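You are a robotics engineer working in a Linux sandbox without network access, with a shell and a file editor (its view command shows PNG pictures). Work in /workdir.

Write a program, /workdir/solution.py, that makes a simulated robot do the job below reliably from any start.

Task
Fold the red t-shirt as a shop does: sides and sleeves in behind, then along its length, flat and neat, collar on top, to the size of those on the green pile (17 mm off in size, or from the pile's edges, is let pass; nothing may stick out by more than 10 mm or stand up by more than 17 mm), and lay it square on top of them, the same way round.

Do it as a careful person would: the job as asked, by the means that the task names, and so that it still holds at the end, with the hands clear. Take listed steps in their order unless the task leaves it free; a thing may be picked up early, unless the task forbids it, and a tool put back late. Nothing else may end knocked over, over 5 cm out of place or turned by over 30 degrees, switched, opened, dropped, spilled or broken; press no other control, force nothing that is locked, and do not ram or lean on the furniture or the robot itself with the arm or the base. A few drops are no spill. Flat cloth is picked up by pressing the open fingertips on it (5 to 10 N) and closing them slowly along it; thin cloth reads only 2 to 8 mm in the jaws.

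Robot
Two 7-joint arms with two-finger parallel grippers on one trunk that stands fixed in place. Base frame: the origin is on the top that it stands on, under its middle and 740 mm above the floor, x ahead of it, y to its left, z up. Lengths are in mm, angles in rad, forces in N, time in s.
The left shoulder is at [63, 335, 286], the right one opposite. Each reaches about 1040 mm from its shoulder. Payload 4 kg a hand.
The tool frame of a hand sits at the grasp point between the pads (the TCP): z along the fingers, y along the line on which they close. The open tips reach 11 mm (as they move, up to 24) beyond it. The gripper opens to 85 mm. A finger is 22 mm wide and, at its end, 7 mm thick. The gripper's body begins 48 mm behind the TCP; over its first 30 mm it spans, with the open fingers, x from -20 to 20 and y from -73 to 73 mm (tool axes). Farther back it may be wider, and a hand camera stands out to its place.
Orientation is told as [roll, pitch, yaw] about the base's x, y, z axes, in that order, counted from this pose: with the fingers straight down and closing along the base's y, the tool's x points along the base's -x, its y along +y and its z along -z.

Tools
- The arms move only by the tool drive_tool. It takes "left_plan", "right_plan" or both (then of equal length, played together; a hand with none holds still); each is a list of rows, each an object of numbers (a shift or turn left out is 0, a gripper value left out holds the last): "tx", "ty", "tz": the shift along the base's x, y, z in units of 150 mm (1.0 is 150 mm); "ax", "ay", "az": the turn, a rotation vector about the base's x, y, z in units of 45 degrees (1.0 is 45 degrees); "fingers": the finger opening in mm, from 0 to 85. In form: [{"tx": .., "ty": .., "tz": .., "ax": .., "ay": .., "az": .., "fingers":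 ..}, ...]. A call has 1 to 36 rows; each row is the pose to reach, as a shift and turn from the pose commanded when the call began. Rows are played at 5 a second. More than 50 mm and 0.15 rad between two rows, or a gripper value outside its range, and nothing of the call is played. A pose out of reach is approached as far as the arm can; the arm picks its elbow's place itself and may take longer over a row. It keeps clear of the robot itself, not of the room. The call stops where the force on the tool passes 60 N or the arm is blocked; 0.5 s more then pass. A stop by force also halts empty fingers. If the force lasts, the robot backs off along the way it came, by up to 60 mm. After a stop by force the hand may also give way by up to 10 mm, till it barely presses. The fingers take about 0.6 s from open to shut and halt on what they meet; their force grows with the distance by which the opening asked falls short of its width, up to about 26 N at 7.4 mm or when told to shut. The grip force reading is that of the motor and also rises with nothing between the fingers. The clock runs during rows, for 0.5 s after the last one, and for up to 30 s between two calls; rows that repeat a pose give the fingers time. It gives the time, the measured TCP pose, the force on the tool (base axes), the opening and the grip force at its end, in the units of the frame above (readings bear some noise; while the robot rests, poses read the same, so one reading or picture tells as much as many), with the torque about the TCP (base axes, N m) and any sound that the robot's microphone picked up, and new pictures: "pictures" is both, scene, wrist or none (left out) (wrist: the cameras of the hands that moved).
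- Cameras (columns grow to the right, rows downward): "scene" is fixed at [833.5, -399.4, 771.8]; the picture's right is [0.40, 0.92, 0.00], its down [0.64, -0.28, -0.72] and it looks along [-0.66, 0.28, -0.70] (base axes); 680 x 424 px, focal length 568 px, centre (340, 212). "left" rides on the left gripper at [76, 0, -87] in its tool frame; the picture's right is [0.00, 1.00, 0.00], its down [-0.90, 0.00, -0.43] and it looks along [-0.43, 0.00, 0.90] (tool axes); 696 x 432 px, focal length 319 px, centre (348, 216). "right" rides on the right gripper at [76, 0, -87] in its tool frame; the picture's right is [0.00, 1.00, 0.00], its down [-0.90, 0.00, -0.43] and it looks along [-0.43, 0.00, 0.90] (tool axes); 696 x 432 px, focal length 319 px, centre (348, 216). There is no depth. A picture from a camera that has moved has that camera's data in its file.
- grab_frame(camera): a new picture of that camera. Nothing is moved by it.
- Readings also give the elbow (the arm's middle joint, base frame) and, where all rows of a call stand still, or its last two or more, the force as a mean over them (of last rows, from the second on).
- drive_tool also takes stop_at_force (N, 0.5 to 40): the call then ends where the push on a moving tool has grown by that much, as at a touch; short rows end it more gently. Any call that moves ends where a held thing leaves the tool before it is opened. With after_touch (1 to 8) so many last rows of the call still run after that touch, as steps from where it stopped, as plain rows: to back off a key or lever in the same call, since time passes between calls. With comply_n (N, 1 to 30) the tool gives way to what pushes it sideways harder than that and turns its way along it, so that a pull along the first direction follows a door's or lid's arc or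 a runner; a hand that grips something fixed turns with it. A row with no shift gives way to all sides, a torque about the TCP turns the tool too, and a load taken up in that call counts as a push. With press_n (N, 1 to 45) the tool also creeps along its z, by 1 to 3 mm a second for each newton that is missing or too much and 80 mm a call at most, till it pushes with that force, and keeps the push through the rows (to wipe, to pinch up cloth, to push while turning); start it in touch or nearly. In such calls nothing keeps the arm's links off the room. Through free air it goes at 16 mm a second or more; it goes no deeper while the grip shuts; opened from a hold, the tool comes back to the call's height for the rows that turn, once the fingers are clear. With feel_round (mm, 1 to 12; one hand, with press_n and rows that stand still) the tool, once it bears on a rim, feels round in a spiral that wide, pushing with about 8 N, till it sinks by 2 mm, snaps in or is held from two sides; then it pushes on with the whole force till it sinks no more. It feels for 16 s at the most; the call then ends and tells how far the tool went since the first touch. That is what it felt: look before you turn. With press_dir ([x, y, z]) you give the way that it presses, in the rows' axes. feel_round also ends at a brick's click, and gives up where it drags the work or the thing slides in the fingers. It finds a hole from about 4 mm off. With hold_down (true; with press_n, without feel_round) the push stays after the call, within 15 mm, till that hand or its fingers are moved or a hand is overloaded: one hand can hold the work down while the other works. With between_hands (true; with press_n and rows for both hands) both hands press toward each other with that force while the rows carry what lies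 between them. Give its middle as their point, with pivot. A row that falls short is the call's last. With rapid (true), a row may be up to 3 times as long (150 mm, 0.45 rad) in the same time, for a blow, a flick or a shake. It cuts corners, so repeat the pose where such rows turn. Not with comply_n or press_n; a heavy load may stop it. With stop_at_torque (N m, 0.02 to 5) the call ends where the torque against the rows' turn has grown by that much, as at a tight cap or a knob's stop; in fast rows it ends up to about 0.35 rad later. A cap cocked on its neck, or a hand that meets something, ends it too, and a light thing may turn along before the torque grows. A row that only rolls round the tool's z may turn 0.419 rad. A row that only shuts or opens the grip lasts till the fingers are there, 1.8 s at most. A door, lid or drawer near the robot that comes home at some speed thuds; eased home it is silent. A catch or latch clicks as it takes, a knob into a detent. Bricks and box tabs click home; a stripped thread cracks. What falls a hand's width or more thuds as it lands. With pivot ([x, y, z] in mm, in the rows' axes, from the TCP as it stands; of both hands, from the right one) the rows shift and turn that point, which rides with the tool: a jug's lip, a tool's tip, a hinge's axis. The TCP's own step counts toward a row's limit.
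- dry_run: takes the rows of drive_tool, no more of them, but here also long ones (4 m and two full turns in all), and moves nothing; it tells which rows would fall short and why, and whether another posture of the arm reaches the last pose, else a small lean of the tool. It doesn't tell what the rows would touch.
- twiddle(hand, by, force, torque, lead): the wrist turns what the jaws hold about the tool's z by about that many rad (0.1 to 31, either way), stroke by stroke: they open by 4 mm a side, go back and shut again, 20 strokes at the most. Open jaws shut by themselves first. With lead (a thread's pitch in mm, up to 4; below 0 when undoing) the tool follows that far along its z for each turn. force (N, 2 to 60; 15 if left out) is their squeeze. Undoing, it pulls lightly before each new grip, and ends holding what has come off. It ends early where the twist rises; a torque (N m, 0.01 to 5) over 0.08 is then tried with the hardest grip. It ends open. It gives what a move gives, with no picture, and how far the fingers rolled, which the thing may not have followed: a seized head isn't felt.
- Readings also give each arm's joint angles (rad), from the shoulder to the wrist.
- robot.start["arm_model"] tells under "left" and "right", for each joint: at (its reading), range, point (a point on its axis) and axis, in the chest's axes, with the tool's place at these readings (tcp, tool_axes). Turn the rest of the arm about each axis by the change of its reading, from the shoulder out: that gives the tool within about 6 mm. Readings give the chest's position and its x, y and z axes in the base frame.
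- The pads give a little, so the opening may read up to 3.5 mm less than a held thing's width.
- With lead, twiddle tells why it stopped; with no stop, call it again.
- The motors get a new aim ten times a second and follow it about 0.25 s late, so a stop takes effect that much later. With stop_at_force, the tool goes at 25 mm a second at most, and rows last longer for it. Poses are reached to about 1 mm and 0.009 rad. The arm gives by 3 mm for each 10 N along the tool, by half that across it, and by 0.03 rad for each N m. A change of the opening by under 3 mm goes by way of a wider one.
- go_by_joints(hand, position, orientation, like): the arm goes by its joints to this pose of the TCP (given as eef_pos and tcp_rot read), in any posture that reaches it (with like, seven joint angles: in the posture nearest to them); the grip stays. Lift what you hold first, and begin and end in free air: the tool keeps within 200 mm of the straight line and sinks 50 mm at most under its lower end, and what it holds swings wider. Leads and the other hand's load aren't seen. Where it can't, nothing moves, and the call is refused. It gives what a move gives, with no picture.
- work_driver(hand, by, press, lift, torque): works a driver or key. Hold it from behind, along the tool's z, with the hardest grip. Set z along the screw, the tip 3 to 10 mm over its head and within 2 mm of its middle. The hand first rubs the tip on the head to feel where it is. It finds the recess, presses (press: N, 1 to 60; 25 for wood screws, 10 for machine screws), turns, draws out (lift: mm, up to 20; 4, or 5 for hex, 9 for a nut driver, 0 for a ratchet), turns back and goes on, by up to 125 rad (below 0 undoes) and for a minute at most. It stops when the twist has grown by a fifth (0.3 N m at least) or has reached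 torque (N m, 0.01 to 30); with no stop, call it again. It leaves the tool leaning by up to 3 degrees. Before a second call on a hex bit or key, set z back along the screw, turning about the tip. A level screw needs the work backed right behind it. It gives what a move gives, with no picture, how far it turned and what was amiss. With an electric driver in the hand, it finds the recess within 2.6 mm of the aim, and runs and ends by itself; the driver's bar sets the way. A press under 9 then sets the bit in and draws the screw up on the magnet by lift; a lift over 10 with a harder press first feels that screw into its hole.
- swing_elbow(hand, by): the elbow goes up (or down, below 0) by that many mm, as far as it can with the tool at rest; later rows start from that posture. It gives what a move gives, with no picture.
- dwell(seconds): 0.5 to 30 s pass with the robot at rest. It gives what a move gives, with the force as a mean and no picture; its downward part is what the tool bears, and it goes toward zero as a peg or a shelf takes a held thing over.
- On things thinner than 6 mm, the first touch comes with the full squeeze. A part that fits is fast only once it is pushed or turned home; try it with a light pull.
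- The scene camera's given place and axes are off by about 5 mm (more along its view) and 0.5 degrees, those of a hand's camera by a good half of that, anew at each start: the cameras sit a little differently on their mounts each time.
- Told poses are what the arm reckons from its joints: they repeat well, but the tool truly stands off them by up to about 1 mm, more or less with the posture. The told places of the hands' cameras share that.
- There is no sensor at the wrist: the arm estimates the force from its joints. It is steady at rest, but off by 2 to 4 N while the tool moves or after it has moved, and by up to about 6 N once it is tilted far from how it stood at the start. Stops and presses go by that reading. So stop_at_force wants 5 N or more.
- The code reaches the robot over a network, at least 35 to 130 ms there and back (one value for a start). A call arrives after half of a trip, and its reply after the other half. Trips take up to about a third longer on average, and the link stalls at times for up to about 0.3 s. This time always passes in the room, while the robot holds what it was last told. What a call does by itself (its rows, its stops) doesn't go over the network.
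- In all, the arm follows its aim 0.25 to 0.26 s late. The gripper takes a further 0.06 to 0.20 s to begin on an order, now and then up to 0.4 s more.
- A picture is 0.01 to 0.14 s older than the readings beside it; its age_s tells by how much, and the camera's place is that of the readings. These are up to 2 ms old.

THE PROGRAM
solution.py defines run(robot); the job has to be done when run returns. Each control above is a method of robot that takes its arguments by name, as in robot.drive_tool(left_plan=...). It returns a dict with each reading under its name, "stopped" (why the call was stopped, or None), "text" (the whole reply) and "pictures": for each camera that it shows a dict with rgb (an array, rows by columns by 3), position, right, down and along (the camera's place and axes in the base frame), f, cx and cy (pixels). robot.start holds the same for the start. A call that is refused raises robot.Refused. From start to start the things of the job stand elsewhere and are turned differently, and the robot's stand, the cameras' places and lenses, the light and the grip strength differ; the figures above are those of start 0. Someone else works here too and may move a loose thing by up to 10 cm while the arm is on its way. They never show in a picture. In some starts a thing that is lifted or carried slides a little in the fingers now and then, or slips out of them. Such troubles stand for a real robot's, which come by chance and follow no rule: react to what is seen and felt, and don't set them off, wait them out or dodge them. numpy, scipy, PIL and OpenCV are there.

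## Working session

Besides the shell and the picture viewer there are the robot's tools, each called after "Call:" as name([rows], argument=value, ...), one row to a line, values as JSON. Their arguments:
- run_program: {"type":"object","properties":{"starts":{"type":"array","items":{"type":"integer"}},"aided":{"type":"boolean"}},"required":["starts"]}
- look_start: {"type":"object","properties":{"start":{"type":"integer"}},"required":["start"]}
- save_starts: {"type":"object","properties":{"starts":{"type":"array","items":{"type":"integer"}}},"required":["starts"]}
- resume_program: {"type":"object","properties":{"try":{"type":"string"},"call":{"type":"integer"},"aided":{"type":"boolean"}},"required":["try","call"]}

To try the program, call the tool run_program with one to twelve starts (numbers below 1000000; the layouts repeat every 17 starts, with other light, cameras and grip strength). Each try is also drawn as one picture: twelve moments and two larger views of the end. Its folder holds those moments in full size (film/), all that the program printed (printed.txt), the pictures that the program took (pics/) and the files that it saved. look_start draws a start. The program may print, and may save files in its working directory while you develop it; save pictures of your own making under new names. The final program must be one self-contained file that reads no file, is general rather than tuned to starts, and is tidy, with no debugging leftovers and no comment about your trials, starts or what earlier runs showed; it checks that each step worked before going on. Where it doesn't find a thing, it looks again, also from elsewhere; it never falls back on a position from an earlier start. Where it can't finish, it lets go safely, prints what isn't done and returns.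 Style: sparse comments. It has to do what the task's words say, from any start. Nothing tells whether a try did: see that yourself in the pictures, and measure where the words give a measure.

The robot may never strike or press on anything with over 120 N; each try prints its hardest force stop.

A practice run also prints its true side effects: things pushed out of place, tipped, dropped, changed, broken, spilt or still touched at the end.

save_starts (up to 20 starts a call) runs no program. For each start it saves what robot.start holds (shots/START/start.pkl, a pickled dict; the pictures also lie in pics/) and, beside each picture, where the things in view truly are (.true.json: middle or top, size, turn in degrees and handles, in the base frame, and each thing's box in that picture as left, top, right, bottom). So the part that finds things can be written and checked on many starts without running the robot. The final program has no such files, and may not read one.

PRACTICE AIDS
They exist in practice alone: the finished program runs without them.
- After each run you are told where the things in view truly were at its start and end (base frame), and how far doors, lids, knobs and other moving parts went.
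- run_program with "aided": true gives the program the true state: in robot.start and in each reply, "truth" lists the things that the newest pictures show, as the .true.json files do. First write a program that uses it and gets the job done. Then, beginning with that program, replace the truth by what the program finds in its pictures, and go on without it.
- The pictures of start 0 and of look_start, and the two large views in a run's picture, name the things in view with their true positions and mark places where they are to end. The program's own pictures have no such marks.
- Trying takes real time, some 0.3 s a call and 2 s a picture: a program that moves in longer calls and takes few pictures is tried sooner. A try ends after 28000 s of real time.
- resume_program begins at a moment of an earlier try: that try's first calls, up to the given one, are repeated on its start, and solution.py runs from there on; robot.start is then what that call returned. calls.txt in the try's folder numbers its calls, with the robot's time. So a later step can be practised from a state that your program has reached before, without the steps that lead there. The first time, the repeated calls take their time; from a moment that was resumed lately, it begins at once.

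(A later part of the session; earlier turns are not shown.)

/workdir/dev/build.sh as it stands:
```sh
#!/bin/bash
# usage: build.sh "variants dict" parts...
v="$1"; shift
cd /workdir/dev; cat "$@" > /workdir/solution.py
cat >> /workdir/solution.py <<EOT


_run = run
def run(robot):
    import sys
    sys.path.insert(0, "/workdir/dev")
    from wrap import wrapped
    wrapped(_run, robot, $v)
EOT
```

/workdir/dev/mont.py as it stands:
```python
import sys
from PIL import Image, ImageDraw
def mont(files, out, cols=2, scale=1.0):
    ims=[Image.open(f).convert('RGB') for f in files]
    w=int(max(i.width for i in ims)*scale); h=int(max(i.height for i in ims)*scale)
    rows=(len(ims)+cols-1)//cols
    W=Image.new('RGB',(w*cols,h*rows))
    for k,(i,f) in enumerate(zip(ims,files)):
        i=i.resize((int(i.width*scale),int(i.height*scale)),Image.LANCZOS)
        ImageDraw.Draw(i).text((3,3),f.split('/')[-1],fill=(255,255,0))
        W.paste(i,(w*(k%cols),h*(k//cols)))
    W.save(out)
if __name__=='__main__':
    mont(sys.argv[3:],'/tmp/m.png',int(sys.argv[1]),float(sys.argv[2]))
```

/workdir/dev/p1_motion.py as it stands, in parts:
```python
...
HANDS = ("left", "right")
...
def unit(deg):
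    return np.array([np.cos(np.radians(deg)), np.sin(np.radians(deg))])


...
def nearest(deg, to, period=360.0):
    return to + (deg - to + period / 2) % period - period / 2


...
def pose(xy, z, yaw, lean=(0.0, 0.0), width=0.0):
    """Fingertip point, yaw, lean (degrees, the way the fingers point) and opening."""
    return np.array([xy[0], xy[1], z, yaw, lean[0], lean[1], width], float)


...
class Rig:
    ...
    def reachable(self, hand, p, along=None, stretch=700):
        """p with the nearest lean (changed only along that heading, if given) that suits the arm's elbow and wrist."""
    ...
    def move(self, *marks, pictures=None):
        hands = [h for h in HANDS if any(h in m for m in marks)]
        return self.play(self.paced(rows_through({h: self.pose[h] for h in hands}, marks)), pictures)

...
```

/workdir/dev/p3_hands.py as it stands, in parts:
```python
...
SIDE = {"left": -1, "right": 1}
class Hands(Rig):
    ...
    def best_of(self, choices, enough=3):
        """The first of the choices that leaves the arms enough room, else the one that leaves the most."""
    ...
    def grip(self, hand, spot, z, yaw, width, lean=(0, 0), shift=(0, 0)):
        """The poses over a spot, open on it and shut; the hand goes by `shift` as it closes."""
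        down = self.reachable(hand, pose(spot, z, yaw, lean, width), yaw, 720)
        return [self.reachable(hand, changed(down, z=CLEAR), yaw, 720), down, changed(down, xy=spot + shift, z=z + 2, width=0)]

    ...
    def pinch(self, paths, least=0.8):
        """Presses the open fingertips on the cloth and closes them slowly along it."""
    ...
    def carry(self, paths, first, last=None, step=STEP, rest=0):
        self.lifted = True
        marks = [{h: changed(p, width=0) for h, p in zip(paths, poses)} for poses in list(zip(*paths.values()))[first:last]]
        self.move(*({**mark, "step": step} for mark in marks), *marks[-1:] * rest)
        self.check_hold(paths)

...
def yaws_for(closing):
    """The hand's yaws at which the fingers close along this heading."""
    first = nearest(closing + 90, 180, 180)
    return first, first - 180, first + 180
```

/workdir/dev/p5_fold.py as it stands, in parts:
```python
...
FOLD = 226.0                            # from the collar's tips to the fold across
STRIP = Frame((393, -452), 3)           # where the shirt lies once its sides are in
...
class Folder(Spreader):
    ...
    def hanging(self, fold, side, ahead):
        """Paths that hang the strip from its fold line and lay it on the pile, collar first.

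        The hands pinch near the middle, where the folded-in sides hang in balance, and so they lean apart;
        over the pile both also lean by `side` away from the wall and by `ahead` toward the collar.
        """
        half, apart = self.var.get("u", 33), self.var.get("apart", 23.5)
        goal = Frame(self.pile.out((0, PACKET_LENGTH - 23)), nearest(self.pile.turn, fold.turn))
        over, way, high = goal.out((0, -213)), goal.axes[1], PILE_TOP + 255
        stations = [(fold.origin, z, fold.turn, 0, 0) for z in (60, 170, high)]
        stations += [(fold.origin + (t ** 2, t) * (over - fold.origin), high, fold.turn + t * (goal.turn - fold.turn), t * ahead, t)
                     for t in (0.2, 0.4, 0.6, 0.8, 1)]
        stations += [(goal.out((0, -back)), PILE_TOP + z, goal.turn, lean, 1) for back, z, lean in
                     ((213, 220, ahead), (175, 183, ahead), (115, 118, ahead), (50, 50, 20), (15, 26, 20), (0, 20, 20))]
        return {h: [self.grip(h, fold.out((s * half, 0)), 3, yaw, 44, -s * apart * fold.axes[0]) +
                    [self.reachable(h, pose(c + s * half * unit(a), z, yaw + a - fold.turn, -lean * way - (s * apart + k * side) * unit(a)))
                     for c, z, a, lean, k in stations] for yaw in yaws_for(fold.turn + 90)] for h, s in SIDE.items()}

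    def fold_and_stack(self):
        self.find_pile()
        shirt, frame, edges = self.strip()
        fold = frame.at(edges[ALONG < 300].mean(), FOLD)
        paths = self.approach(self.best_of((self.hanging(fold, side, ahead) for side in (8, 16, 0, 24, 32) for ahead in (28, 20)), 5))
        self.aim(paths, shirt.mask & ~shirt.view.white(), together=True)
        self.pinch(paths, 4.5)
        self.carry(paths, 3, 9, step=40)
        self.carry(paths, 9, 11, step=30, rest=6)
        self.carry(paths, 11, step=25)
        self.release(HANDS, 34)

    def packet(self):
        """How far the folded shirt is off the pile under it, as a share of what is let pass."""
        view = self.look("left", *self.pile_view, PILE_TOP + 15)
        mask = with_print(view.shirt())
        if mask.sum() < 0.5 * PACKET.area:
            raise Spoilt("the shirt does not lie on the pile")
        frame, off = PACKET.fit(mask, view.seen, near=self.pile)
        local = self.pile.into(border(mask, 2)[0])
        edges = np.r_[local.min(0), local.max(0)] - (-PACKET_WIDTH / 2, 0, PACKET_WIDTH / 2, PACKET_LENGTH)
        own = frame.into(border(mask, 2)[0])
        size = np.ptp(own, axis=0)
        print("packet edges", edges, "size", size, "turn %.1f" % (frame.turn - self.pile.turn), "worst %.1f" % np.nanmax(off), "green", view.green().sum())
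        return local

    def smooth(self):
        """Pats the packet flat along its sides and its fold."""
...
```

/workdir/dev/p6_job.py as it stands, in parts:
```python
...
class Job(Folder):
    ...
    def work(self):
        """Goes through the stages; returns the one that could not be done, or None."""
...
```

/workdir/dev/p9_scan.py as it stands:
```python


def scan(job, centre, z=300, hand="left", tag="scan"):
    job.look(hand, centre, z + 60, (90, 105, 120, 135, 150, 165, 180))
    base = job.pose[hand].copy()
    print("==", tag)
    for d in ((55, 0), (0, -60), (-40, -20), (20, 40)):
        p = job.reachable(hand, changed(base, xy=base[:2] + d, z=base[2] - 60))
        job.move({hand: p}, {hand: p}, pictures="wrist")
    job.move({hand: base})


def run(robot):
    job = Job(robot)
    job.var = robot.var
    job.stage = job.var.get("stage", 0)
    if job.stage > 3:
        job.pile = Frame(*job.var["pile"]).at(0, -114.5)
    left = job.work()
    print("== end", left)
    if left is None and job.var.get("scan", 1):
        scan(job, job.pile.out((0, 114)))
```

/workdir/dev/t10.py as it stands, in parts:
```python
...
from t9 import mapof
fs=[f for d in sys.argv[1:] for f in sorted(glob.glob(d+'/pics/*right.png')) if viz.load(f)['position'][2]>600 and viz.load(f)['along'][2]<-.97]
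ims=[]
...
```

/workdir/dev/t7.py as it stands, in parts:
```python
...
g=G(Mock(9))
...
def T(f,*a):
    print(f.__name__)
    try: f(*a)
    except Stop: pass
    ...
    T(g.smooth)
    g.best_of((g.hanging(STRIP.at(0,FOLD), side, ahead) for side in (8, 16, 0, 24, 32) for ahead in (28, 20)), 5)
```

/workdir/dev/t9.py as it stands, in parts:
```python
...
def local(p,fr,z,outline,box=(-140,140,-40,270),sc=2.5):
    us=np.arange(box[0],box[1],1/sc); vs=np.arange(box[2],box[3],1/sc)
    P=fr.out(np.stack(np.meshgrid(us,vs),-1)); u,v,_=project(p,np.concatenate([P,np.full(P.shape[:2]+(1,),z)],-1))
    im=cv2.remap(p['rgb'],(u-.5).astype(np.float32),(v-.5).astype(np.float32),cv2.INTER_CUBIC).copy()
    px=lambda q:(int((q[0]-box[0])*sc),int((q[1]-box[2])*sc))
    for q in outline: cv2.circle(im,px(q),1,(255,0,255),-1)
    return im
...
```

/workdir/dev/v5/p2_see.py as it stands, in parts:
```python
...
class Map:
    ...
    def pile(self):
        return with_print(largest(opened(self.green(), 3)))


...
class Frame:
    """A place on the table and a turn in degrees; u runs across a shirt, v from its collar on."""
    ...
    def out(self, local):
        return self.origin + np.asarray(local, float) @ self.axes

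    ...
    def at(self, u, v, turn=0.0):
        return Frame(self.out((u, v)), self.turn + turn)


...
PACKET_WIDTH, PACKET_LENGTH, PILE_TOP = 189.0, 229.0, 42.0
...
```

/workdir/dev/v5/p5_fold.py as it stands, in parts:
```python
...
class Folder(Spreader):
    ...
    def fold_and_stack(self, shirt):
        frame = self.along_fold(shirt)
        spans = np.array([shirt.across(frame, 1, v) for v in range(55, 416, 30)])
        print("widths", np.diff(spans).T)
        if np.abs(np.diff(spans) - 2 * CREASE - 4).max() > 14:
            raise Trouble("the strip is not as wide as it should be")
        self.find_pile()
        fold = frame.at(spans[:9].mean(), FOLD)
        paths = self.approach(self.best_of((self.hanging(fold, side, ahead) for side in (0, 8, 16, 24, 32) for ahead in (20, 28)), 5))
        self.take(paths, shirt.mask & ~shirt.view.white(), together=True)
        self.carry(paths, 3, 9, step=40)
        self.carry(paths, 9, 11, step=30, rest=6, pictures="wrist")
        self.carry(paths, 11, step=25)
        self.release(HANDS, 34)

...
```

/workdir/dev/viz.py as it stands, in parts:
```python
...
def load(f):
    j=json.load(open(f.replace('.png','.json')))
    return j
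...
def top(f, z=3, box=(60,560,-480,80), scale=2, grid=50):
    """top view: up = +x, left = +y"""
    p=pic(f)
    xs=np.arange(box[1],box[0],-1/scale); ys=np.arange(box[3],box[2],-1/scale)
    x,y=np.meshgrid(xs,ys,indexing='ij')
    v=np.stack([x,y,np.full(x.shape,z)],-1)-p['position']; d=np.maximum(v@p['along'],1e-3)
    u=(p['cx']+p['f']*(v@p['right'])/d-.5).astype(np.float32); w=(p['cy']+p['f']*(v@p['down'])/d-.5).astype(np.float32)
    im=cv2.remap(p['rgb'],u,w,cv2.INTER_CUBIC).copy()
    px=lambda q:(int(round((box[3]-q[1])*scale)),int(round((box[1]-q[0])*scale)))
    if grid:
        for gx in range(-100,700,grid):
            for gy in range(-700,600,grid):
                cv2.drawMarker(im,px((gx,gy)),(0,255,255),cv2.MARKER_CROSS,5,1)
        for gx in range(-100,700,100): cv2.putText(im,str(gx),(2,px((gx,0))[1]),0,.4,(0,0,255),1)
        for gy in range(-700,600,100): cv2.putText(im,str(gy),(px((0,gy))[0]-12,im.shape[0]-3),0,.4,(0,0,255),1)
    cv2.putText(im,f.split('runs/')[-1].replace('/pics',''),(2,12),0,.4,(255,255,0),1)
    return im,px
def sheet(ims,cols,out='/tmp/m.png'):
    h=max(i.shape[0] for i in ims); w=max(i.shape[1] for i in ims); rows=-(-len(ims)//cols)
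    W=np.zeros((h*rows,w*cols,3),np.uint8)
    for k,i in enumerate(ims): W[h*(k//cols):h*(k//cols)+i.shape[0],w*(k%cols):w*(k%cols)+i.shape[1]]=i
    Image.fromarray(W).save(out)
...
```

```bash
cd /workdir/dev; grep -n -A3 "== do fold_and_stack" /workdir/runs/030_start3/log.txt | cut -c1-150; grep -B3 "== do fold_and_stack" /workdir/runs/030_start3/log.txt | cut -c1-150
python3 - <<'EOF'
s=open('p5_fold.py').read()
old=s[s.index('        half, apart = self.var'):s.index('    def fold_and_stack')]
new='''        half, apart, twist = self.var.get("u", 33), self.var.get("apart", 23.5), self.var.get("twist", 0)
        goal = Frame(self.pile.out((0, PACKET_LENGTH - 23)), nearest(self.pile.turn, fold.turn))
        over, way, high = goal.out((0, -213)), goal.axes[1], PILE_TOP + 255
        stations = [(fold.origin, z, fold.turn, 0, 0, 1) for z in (60, 170, high)]
        stations += [(fold.origin + (t ** 2, t) * (over - fold.origin), high, fold.turn + t * (goal.turn - fold.turn), t * ahead, t, 1)
                     for t in (0.2, 0.4, 0.6, 0.8, 1)]
        stations += [(goal.out((0, -back)), PILE_TOP + z, goal.turn, lean, 1, w) for back, z, lean, w in
                     ((213, 220, ahead, 1), (175, 183, ahead, 1), (115, 118, ahead, 1), (50, 50, 20, 0.5), (15, 26, 20, 0), (0, 20, 20, 0))]
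        return {h: [self.grip(h, fold.out((s * half, 0)), 3, yaw, 44, -s * apart * fold.axes[0]) +
                    [self.reachable(h, pose(c + s * (half + w * self.var.get("wider", 0)) * unit(a), z, yaw + a - fold.turn, -lean * way - (s * (apart + w * twist) + k * side) * unit(a)))
                     for c, z, a, lean, k, w in stations] for yaw in yaws_for(fold.turn + 90)] for h, s in SIDE.items()}

'''
s=s.replace(old,new)
s=s.replace("for side in (8, 16, 0, 24, 32) for ahead","for side in (0, 8, 16, 24, 32) for ahead")
s=s.replace('''        return local

''','''        profile = np.array([np.sort(local[np.abs(local[:, 1] - v) < 6, 0])[[0, -1]] for v in range(35, 210, 28)])
        print("profile", np.array([profile[:, 0]]).round(), np.array([profile[:, 1]]).round(), np.diff(profile).T.round())
        return local

''')
s=s.replace("self.pinch(paths, 4.5)","self.pinch(paths, self.var.get('least', 4.5))")
s=s.replace("self.carry(paths, 9, 11, step=30, rest=6)","self.carry(paths, 9, 11, step=30, rest=6)\n        if self.var.get('shots'): self.move({h: self.pose[h] for h in HANDS}, pictures='both')")
open('p5_fold.py','w').write(s)
s=open('p9_scan.py').read()
s=s[:s.index("def scan")]+'''def run(robot):
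    job = Job(robot)
    job.var = robot.var
    job.stage = job.var.get("stage", 0)
    if job.var.get("only"):
        for name in job.var["only"]:
            print("== do", name)
            getattr(job, name)()
        return
    left = job.work()
    print("== end", left)
'''
open('p9_scan.py','w').write(s)
EOF
cat > t16.py <<'EOF'
exec(open('t7.py').read().split("for up in")[0])
g.pile=Frame((326,131),91+180).at(0,-114.5)
for v in eval(sys.argv[1]):
    g.var=v; print(v,end=' ')
    g.best_of((g.hanging(STRIP.at(0,FOLD), side, ahead) for side in (0,8, 16) for ahead in (28, 20)), 5)
EOF
./build.sh "{'all':dict(only=['fold_and_stack','packet'],least=1,shots=1),'r32':dict(twist=14),'r33':dict(u=25,apart=28),'r34':dict(u=40,apart=19.5,twist=24)}" $(cat parts) p9_scan.py; python3 t16.py "[{},dict(twist=14),dict(u=25,apart=28),dict(u=40,apart=19.5,twist=24)]"
```

```text
139:== do fold_and_stack
140-approach clear 44
141-#69 go_by t288.2 r865 | l [326, 170, 277] F[1, -1, 1] w85.3/0
142-#70 go_by t294.2 r869 | r [439, -500, 304] F[0, 0, 1] w24.4/0
      T [[397, -21, 2], [339, -34, 2], [432, -371, 7], [350, -349, 1]] neck [398.0, -446.0, 2.0] top 23.0 open 0.53 {}
#68 drive t283.4 r862 | r [290, -53, 155] F[0, 0, 0] w24.4/0
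      T [[397, -21, 2], [336, -36, 2], [432, -371, 7], [350, -349, 1]] neck [398.0, -446.0, 2.0] top 23.0 open 0.53 {}
== do fold_and_stack
{} choices [12.]
{'twist': 14} choices [6.]
{'u': 25, 'apart': 28} choices [13.]
{'u': 40, 'apart': 19.5, 'twist': 24} choices [-21. -25. -18. -18. -18. -18.]
```

```bash
cd /workdir/dev; ./build.sh "{'all':dict(only=['fold_and_stack','packet'],least=1,shots=1),'r32':dict(twist=14),'r33':dict(u=25,apart=28)}" $(cat parts) p9_scan.py
```

```text
(no output)
```

Call:
resume_program(try="030_start3", call=68, aided=true)

```text
start 3: the program ran to its end; ended at 365 s after 21 calls; force stops 0; side effects: none; picture: runs/031_start3/film.png
truly, at the start (base frame, mm): red t-shirt middle [243.0, -129.0, 26.0], its own corners (two of the hem, then the upper outer ends) [[224.0, -130.0, 1.0], [278.0, -169.0, 1.0], [313.0, -193.0, 5.0], [153.0, -89.0, 1.0]], the middle of its top edge [290.0, -234.0, 1.0], 24% lying open; folded t-shirt middle [326.0, 131.0, 31.0], turned 91.0 degrees; folded t-shirt middle [316.0, 127.0, 10.0], turned 89.0 degrees
truly, at the end (base frame, mm): red t-shirt middle [331.0, 129.0, 57.0], its own corners (two of the hem, then the upper outer ends) [[262.0, 92.0, 48.0], [255.0, 151.0, 51.0], [265.0, 106.0, 64.0], [296.0, 120.0, 53.0]], the middle of its top edge [219.0, 129.0, 43.0], 29% lying open; folded t-shirt middle [326.0, 131.0, 31.0], turned 91.0 degrees; folded t-shirt middle [316.0, 127.0, 10.0], turned 89.0 degrees; battery cover middle [147.0, -550.0, 16.0], turned 180.0 degrees
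```

Call:
resume_program(try="030_start3", call=68, aided=true)

```text
start 3: the program ran to its end; ended at 372 s after 21 calls; force stops 0; side effects: none; picture: runs/032_start3/film.png
truly, at the start (base frame, mm): red t-shirt middle [243.0, -129.0, 26.0], its own corners (two of the hem, then the upper outer ends) [[224.0, -130.0, 1.0], [278.0, -169.0, 1.0], [313.0, -193.0, 5.0], [153.0, -89.0, 1.0]], the middle of its top edge [290.0, -234.0, 1.0], 24% lying open; folded t-shirt middle [326.0, 131.0, 31.0], turned 91.0 degrees; folded t-shirt middle [316.0, 127.0, 10.0], turned 89.0 degrees
truly, at the end (base frame, mm): red t-shirt middle [333.0, 127.0, 58.0], its own corners (two of the hem, then the upper outer ends) [[276.0, 98.0, 47.0], [264.0, 158.0, 45.0], [262.0, 102.0, 61.0], [297.0, 73.0, 55.0]], the middle of its top edge [219.0, 125.0, 43.0], 27% lying open; folded t-shirt middle [326.0, 131.0, 31.0], turned 91.0 degrees; folded t-shirt middle [316.0, 127.0, 10.0], turned 89.0 degrees; battery cover middle [147.0, -550.0, 16.0], turned 180.0 degrees
```

Call:
resume_program(try="030_start3", call=68, aided=true)

```text
start 3: the program ran to its end; ended at 325 s after 11 calls; force stops 0; side effects: none; picture: runs/033_start3/film.png
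truly, at the start (base frame, mm): red t-shirt middle [243.0, -129.0, 26.0], its own corners (two of the hem, then the upper outer ends) [[224.0, -130.0, 1.0], [278.0, -169.0, 1.0], [313.0, -193.0, 5.0], [153.0, -89.0, 1.0]], the middle of its top edge [290.0, -234.0, 1.0], 24% lying open; folded t-shirt middle [326.0, 131.0, 31.0], turned 91.0 degrees; folded t-shirt middle [316.0, 127.0, 10.0], turned 89.0 degrees
truly, at the end (base frame, mm): red t-shirt middle [380.0, -253.0, 7.0], its own corners (two of the hem, then the upper outer ends) [[397.0, -21.0, 2.0], [336.0, -36.0, 2.0], [432.0, -371.0, 7.0], [350.0, -349.0, 1.0]], the middle of its top edge [398.0, -446.0, 2.0], 53% lying open; folded t-shirt middle [316.0, 127.0, 10.0], turned 89.0 degrees; folded t-shirt middle [326.0, 131.0, 31.0], turned 91.0 degrees; battery cover middle [147.0, -550.0, 16.0], turned 180.0 degrees
    self.aim(paths, shirt.mask & ~shirt.view.white(), together=True)
    ~~~~~~~~^^^^^^^^^^^^^^^^^^^^^^^^^^^^^^^^^^^^^^^^^^^^^^^^^^^^^^^^
  File "solution.py", line 680, in aim
    raise Trouble("the shirt is no longer where it was seen")
<run_path>.Trouble: the shirt is no longer where it was seen
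```

```bash
cd /workdir/runs; for r in 031 032 033; do echo $r; grep -E "^(choices|packet|profile|widths)|STOPPED|Error|Trouble" ${r}_start3/log.txt; grep "drive" ${r}_start3/log.txt | grep -o "w[0-9]\.[0-9]/[0-9]*" | tr '\n' ' '; grep "  T" ${r}_start3/log.txt | tail -4; done; ls 032_start3/pics
```

```text
031
widths [[185.9 183.9 178.8 175.  176.6 178.9 179.7 181.9 185.8]]
choices [12.]
packet edges [-9.6 -2.1  2.  -6.5] size [200.5 224.8] turn -0.1 worst 17.3 green 0
profile [[-104. -102.  -99.  -95.  -92.  -86.  -85.]] [[93. 96. 95. 93. 93. 93. 92.]] [[197. 198. 194. 188. 185. 179. 177.]]
w5.2/31 w6.3/20 w4.8/31 w5.7/18 w4.4/31 w5.2/32 w4.4/31 w5.2/31 w4.4/30 w5.2/31       T [[203, 91, 102], [194, 147, 107], [180, 102, 144], [227, 119, 155]] neck [184.0, 128.0, 97.0] top 312.0 open 0.1 {}
      T [[202, 91, 102], [193, 147, 107], [180, 102, 145], [227, 119, 155]] neck [184.0, 128.0, 97.0] top 312.0 open 0.1 {}
      T [[263, 92, 49], [256, 151, 53], [267, 105, 65], [297, 120, 53]] neck [219.0, 128.0, 43.0] top 81.0 open 0.28 {}
      T [[262, 92, 48], [255, 151, 51], [265, 106, 64], [296, 120, 53]] neck [219.0, 129.0, 43.0] top 82.0 open 0.29 {}
032
widths [[185.9 183.8 178.1 175.  176.5 178.8 179.8 181.8 185.6]]
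choices [1.9 0.8 1.9 1.9 1.9 1.9 1.9 1.9 1.9 1.9]
packet edges [-3.9 -1.   1.6 -8.7] size [193.7 223. ] turn -1.1 worst 11.1 green 0
profile [[-98. -98. -96. -92. -87. -83. -81.]] [[92. 96. 95. 94. 94. 93. 92.]] [[190. 193. 191. 187. 180. 175. 173.]]
w6.7/20 w6.1/18 w6.1/19 w5.2/31 w5.2/31 w4.8/31 w5.2/31 w4.8/31 w5.2/31 w4.8/31       T [[240, 117, 106], [208, 139, 101], [159, 107, 152], [217, 86, 158]] neck [154.0, 128.0, 105.0] top 312.0 open 0.11 {}
      T [[239, 117, 106], [208, 139, 101], [160, 106, 152], [217, 86, 158]] neck [155.0, 128.0, 104.0] top 312.0 open 0.1 {}
      T [[277, 98, 49], [264, 158, 45], [264, 102, 62], [298, 73, 55]] neck [219.0, 125.0, 43.0] top 81.0 open 0.27 {}
      T [[276, 98, 47], [264, 158, 45], [262, 102, 61], [297, 73, 55]] neck [219.0, 125.0, 43.0] top 82.0 open 0.27 {}
033
widths [[185.9 183.9 178.4 175.3 176.5 178.9 179.6 181.8 185.6]]
choices [13.1]
    raise Trouble("the shirt is no longer where it was seen")
<run_path>.Trouble: the shirt is no longer where it was seen
      T [[397, -21, 2], [336, -36, 2], [432, -371, 7], [350, -349, 1]] neck [398.0, -446.0, 2.0] top 23.0 open 0.53 {}
102_left.json
102_left.png
104_left.json
104_left.png
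106_right.json
106_right.png
111_left.json
111_left.png
111_right.json
111_right.png
116_left.json
116_left.png
116_right.json
116_right.png
116_scene.json
116_scene.png
123_left.json
123_left.png
```

```bash
cd /workdir/dev; R=/workdir/runs; python3 mont.py 3 0.9 $R/031_start3/pics/116_{left,right,scene}.png $R/032_start3/pics/116_{left,right,scene}.png $R/033_start3/pics/111_{left,right}.png $R/032_start3/pics/123_left.png; grep drift $R/03[123]_start3/log.txt
```

```text
/workdir/runs/031_start3/log.txt:drift {'left': array([3., 0.]), 'right': array([-3.,  0.])}
/workdir/runs/032_start3/log.txt:drift {'left': array([3., 0.]), 'right': array([-4., -3.])}
/workdir/runs/033_start3/log.txt:drift {'left': array([3., 0.]), 'right': None}Traceback (most recent call last):
  File "/workdir/dev/mont.py", line 14, in <module>
    mont(sys.argv[3:],'/tmp/m.png',int(sys.argv[1]),float(sys.argv[2]))
    ~~~~^^^^^^^^^^^^^^^^^^^^^^^^^^^^^^^^^^^^^^^^^^^^^^^^^^^^^^^^^^^^^^^
  File "/workdir/dev/mont.py", line 4, in mont
    ims=[Image.open(f).convert('RGB') for f in files]
         ~~~~~~~~~~^^^
    fp = builtins.open(filename, "rb")
FileNotFoundError: [Errno 2] No such file or directory: '/workdir/runs/031_start3/pics/116_left.png'
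```

View /tmp/m.png

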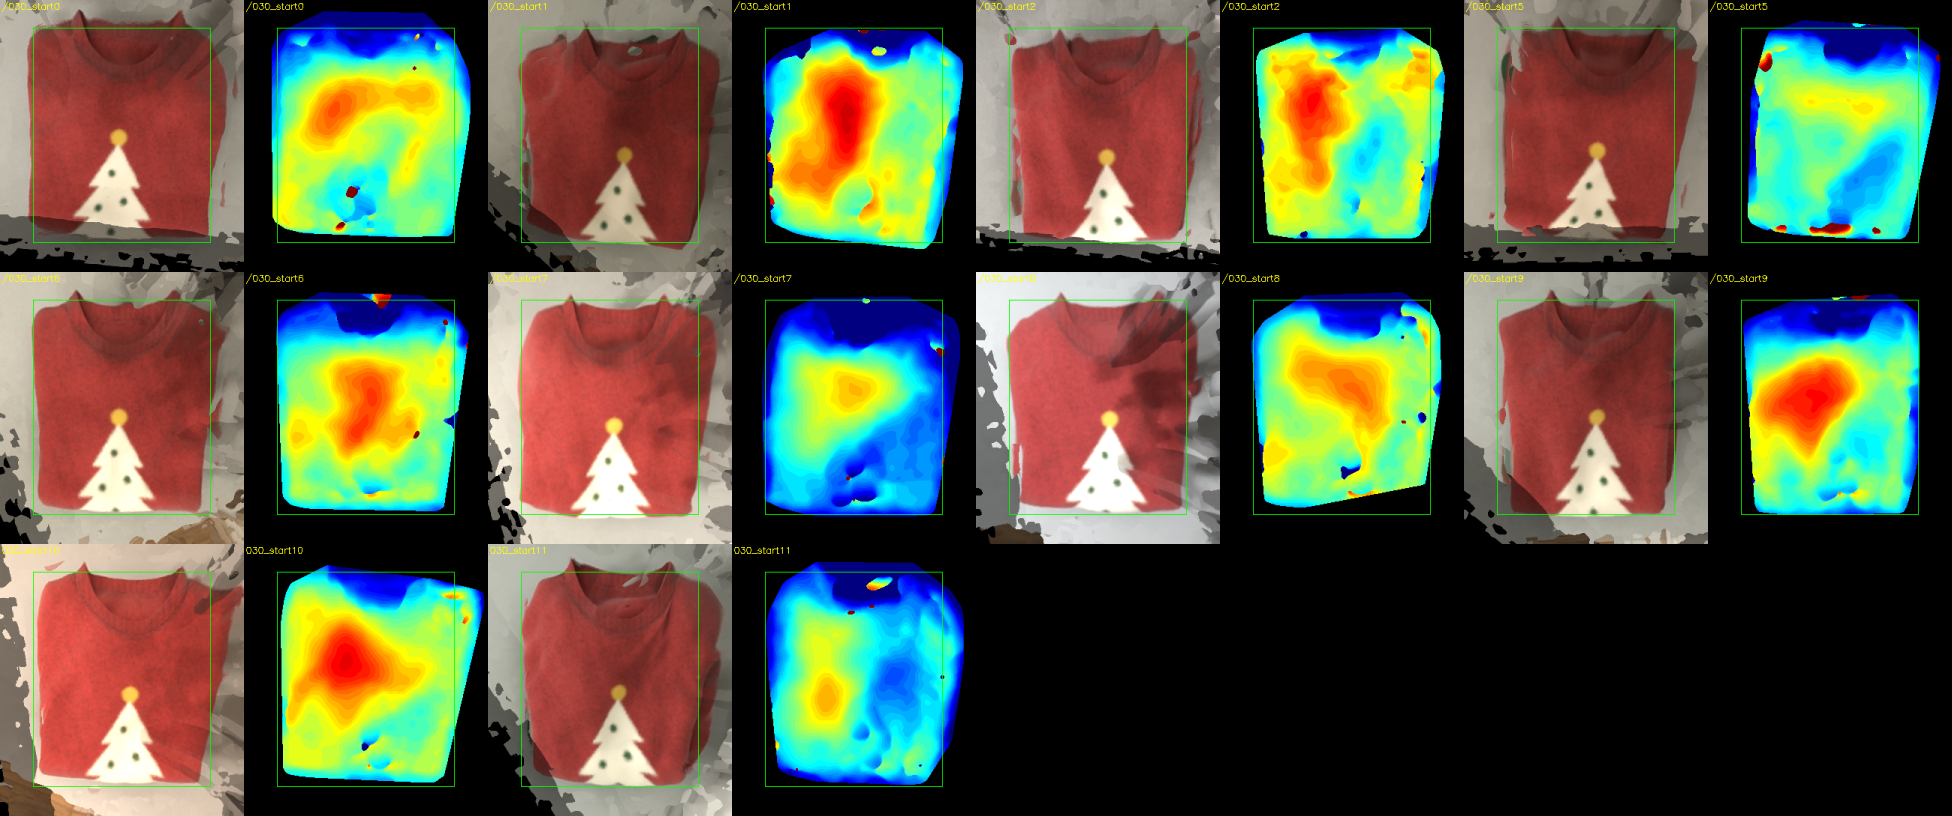

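```bash
cd /workdir/dev; R=/workdir/runs; a=$(ls $R/031_start3/pics/*scene.png | sed 's/_scene.png//'); python3 mont.py 3 0.85 ${a}_{left,right,scene}.png $R/032_start3/pics/116_{left,right,scene}.png $(ls $R/033_start3/pics/*.png | tail -2) $R/032_start3/pics/123_left.png
```

```text
(no output)
```

View /tmp/m.png

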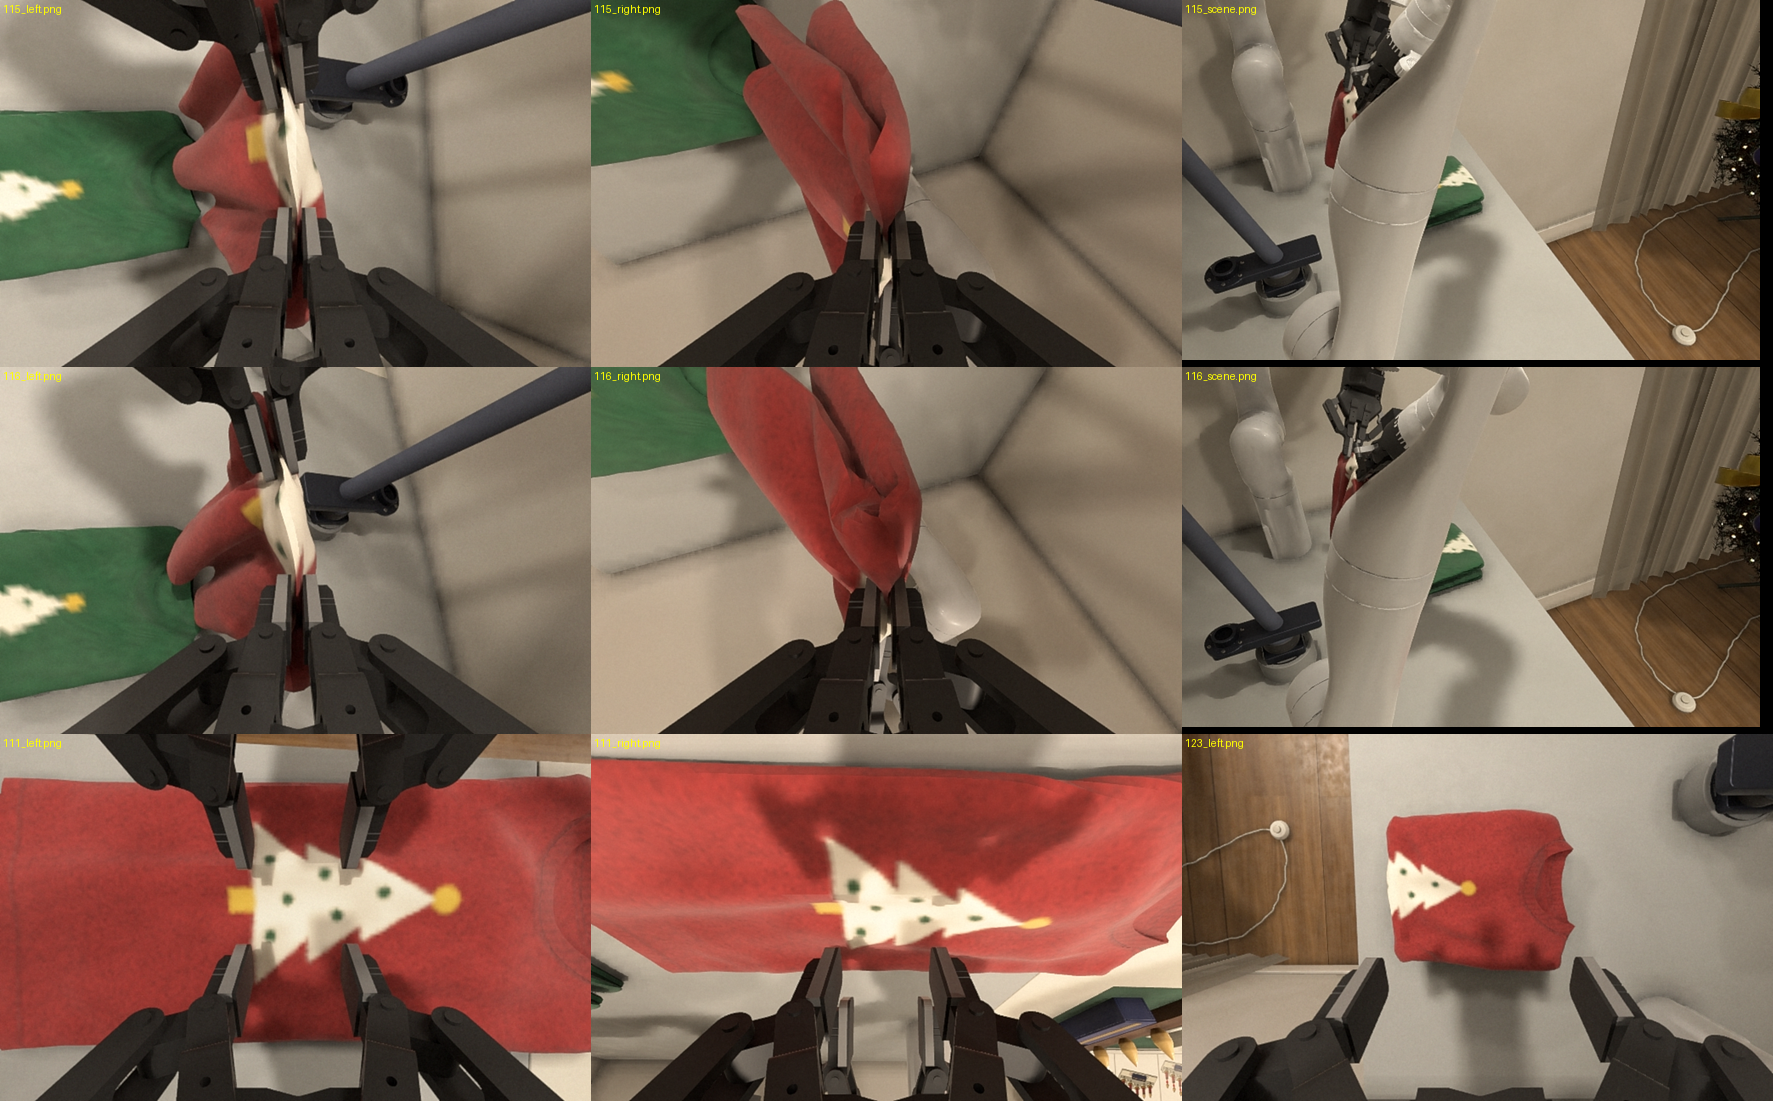

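```bash
cd /workdir/runs; for s in 0 1 2 3 4 5 6 7 8 9 10 11; do echo -n "$s: "; awk '/== do fold_and_stack/{f=1;n=0} /^drift/{if(f){printf "%s ", $0; n=1; next}} /^#.*drive/{if(f&&n==1){print $0; f=0}}' 030_start$s/log.txt | sed 's/#.*r[0-9]* | l//; s/array//g; s/drift//' | cut -c1-220; done; echo; for s in 4 7 10 11; do grep -E "^(edge|widths|== trouble the side)" 030_start$s/log.txt | grep -B4 "== trouble" | cut -c1-130; echo; done; grep -h "^edge" 030_*/log.txt | awk '{for(i=1;i<=NF;i++) if($i=="bent") printf "%s/%s ", $(i+1), $(i+3)}'
```

```text
0:  {'left': ([3., 1.]), 'right': ([-6., -3.])}  [335, -237, 30] F[1, -2, 6] w4.9/25 | r [421, -229, 30] F[2, 0, 8] w6.7/17
1:  {'left': ([ 0., -3.]), 'right': ([-5., -3.])}  [349, -235, 30] F[-2, -2, 3] w6.8/25 | r [434, -227, 30] F[-1, -2, 10] w4.3/40
 {'left': None, 'right': ([-3., -3.])}  [336, -229, 152] F[-1, 0, -2] w85.1/0 | r [452, -218, 152] F[-2, -1, 2] w85.1/0
 {'left': ([ 0., -3.]), 'right': ([-3., -3.])}  [351, -233, 31] F[-1, 1, 3] w5.9/22 | r [436, -223, 30] F[-3, -3, 9] w5.9/22
2:  {'left': ([ 3., -3.]), 'right': ([-3., -3.])}  [345, -234, 30] F[2, 0, 5] w4.5/37 | r [430, -226, 30] F[0, 0, 7] w5.9/19
3:  {'left': ([3., 0.]), 'right': ([-3.,  0.])}  [336, -235, 30] F[-1, 0, 8] w6.1/22 | r [422, -227, 30] F[1, -1, 10] w6.1/20
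4:  {'left': ([ 4., -1.]), 'right': ([-7., -3.])}  [341, -236, 30] F[-1, 1, 3] w6.8/10 | r [427, -226, 30] F[3, -3, 7] w7.6/14
5:  {'left': ([ 2., -2.]), 'right': ([-4., -3.])}  [342, -236, 31] F[1, 0, 6] w7.2/15 | r [427, -230, 30] F[1, -2, 10] w6.5/18
6:  {'left': ([ 5., -2.]), 'right': ([-4., -3.])}  [341, -233, 30] F[2, 1, 4] w5.9/18 | r [427, -227, 30] F[-2, 1, 8] w5.9/19
7:  {'left': ([3., 0.]), 'right': ([-5.,  0.])}  [341, -235, 30] F[1, 2, 5] w4.4/34 | r [427, -225, 30] F[0, 0, 10] w6.0/22
 {'left': ([2., 2.]), 'right': ([-4., -1.])}  [343, -232, 30] F[1, 0, 3] w6.0/20 | r [428, -219, 30] F[0, 1, 12] w6.4/22
8:  {'left': ([ 5., -2.]), 'right': ([-4., -3.])}  [352, -236, 30] F[1, 1, 5] w6.4/12 | r [437, -229, 30] F[2, 0, 9] w6.0/11
9:  {'left': ([2., 2.]), 'right': ([-2.,  1.])}  [349, -230, 31] F[3, -3, 4] w5.2/44 | r [434, -225, 30] F[-2, -1, 10] w5.9/21
10:  {'left': ([ 6., -2.]), 'right': ([-5., -3.])}  [338, -234, 30] F[0, -1, 4] w6.5/8 | r [423, -224, 30] F[-1, 2, 6] w3.5/24
 {'right': ([3., 2.])} #95 drive t423.7 r1236 | r [437, -35, 28] F[-2, 0, 4] w6.5/12
 {'left': ([ 2., -3.]), 'right': ([-3.,  1.])}  [343, -223, 30] F[0, -2, 2] w7.5/12 | r [428, -214, 30] F[0, -1, 7] w8.0/11
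11:  {'left': None, 'right': ([0., 0.])}  [329, -235, 152] F[-1, -2, 1] w84.9/0 | r [446, -225, 152] F[0, 2, 2] w85.2/0
 {'left': None, 'right': ([0., 0.])}  [329, -235, 152] F[2, 0, -1] w85.2/0 | r [446, -224, 152] F[0, -1, 1] w85.2/0
 {'left': ([ 0., -3.]), 'right': ([-1., -3.])}  [345, -238, 30] F[0, 0, 2] w4.5/36 | r [430, -230, 30] F[1, -1, 12] w4.8/35

edge [ 401.9 -458.2] 3.6 bent 2.4 aside -15.4 length 441 neck 1.00 [432.6 433.1 435.3 436.1 440.2]
edge [ 407.7 -459.3] 4.5 bent 2.4 aside -22.0 length 441 neck 1.00 [441.5 439.1 436.1 435.2 436.6]
== trouble the side fold is not straight

edge [ 399.8 -465. ] 3.9 bent 2.0 aside -12.1 length 441 neck 1.00 [434.5 435.3 436.3 440.  440.8]
edge [ 402.7 -464.7] 3.9 bent 1.1 aside -19.6 length 445 neck 1.00 [444.8 441.5 438.  436.6 436.4]
== trouble the side fold is not straight

widths [[186.2 185.7 183.2 182.2 180.2 177.9 176.9 175.7 174.3]]
edge [ 400.5 -450.8] 4.2 bent 4.4 aside 5.1 length 427 neck 1.00 [424.4 425.3 423.3 425.6 426.8]
widths [[192.2 189.  185.5 186.2 185.2 182.  180.4 180.8 181.2]]
edge [ 408.  -442.9] 6.9 bent 3.9 aside 4.7 length 414 neck 1.00 [410.5 410.7 408.9 411.2 413. ]
== trouble the side fold is not straight

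edge [ 398.6 -458. ] 4.3 bent 1.1 aside -19.2 length 436 neck 1.00 [431.3 429.2 427.6 429.2 428.5]
== trouble the side fold is not straight

3.1/-0.9 1.0/-4.3 1.2/-6.1 2.4/-10.5 1.9/-6.8 3.1/-5.5 5.1/-1.5 5.1/-1.3 2.5/2.7 1.5/7.1 4.4/5.1 3.9/4.7 2.1/-2.7 0.8/3.8 1.6/5.2 1.1/-19.2 3.5/-10.6 5.3/1.0 6.9/2.5 7.0/2.2 7.1/2.7 0.9/-9.8 0.7/-8.2 2.1/-5.2 2.3/5.2 2.1/3.9 2.7/4.8 2.4/-15.4 2.4/-22.0 1.5/3.5 0.9/2.9 2.1/3.1 1.3/-8.3 1.5/-7.4 1.5/-4.0 1.5/-4.0 1.6/-3.9 3.2/-0.1 1.7/0.5 3.4/3.1 2.0/-12.1 1.1/-19.6 2.4/-1.7 3.3/-3.2 2.6/-1.1 3.8/1.6 0.7/-12.0 1.3/-9.1 3.8/-5.7 1.4/-10.3 1.2/-7.1 2.0/-4.5 
```

```bash
cd /workdir/dev; cat > t17.py <<'EOF'
import sys,glob,re; sys.path.insert(0,'/workdir')
import viz, numpy as np, cv2
# close looks at the strip, in order
ims=[]
for d in sys.argv[2:]:
    fs=[f for f in sorted(glob.glob(d+'/pics/*right.png')) if 490<viz.load(f)['position'][2]<530 and viz.load(f)['along'][2]<-.97]
    for f in fs:
        im,px=viz.top(f,z=7,box=(200,530,-500,30),scale=.5,grid=0)
        cv2.putText(im,d.split('_')[-1][5:]+':'+f[-13:-10],(2,11),0,.4,(255,255,0),1); ims.append(im)
viz.sheet(ims,int(sys.argv[1]))
EOF
python3 t17.py 7 /workdir/runs/030_start{4,7,10,11,1,9}
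```

```text
(no output)
```

View /tmp/m.png

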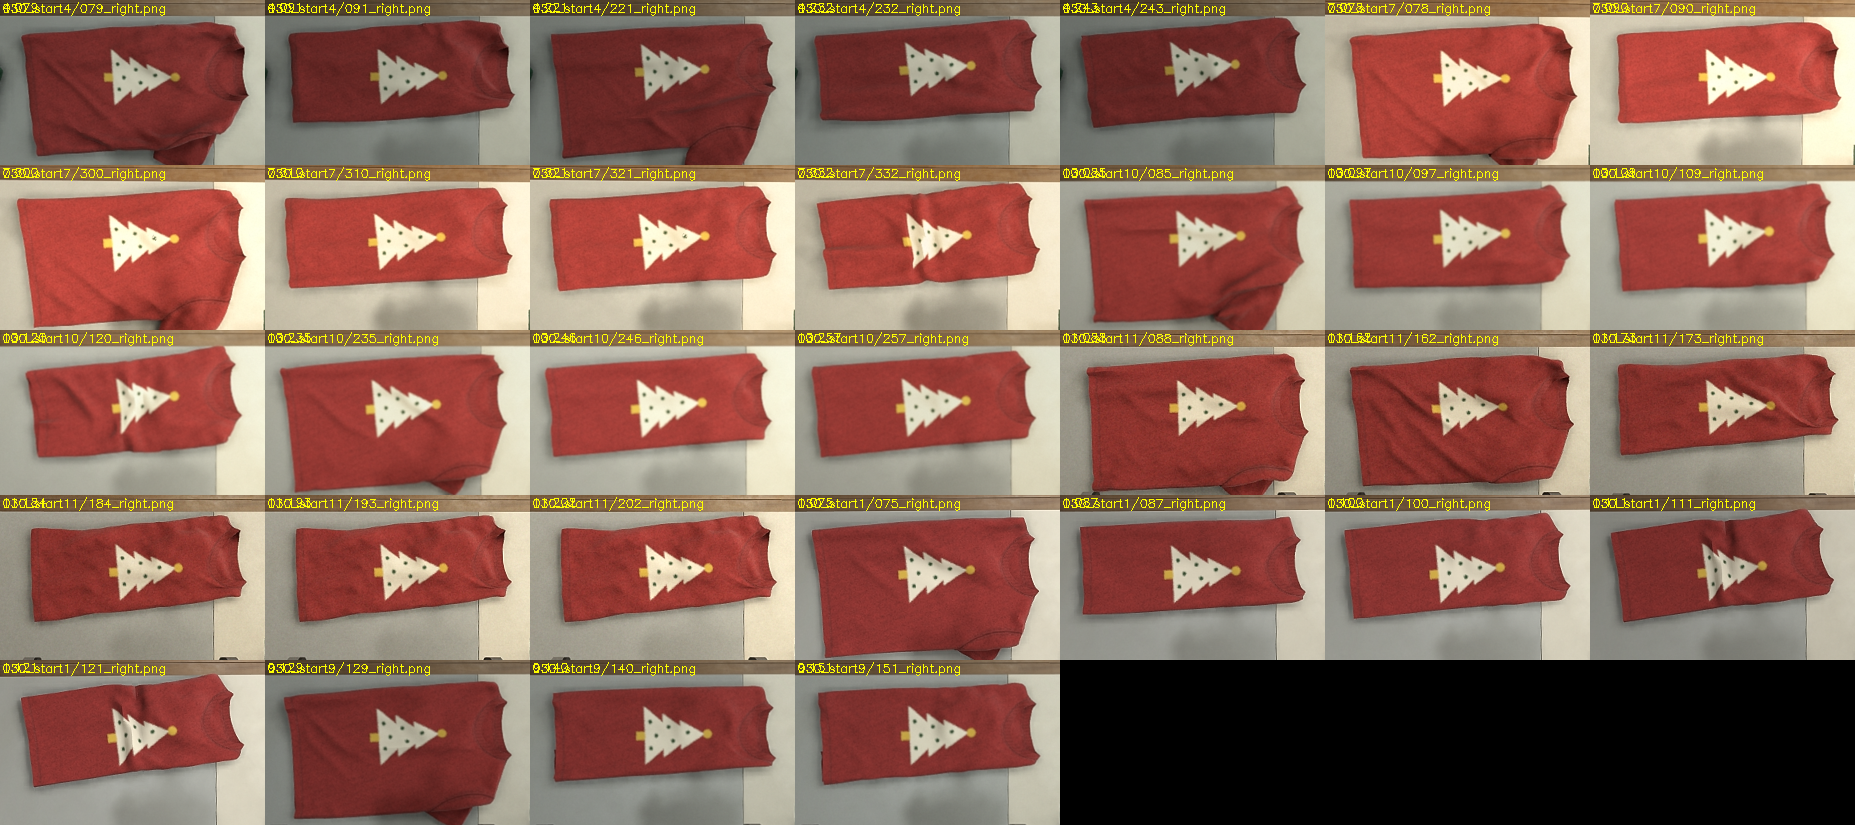

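```bash
cd /workdir/dev; ls; cat parts; wc -l $(cat parts); cat build.sh
```

```text
__pycache__
base.py
build.sh
diag.py
hmap.py
kin.py
lib.py
meas.py
mock.py
mont.py
old
onpile.py
p1_motion.py
p2_see.py
p3_exp.py
p3_hands.py
p4_spread.py
p5_fold.py
p6_job.py
p9_exp.py
p9_hang.py
p9_joints.py
p9_roll.py
p9_scan.py
p9_side.py
p9_valley.py
parts
piles.py
steps.sh
sumlog.sh
surveys.py
t1.py
t10.py
t11.py
t12.py
t13.py
t14.py
t15.py
t16.py
t17.py
t2.py
t3.py
t4.py
t5.py
t6.py
t7.py
t8.py
t9.py
tops.py
trace.py
v5
viz.py
wrap.py
p1_motion.py p2_see.py p3_hands.py p4_spread.py p5_fold.py p6_job.py
  358 p1_motion.py
  243 p2_see.py
  145 p3_hands.py
  110 p4_spread.py
  164 p5_fold.py
   81 p6_job.py
 1101 total
#!/bin/bash
# usage: build.sh "variants dict" parts...
v="$1"; shift
cd /workdir/dev; cat "$@" > /workdir/solution.py
cat >> /workdir/solution.py <<EOT


_run = run
def run(robot):
    import sys
    sys.path.insert(0, "/workdir/dev")
    from wrap import wrapped
    wrapped(_run, robot, $v)
EOT
```

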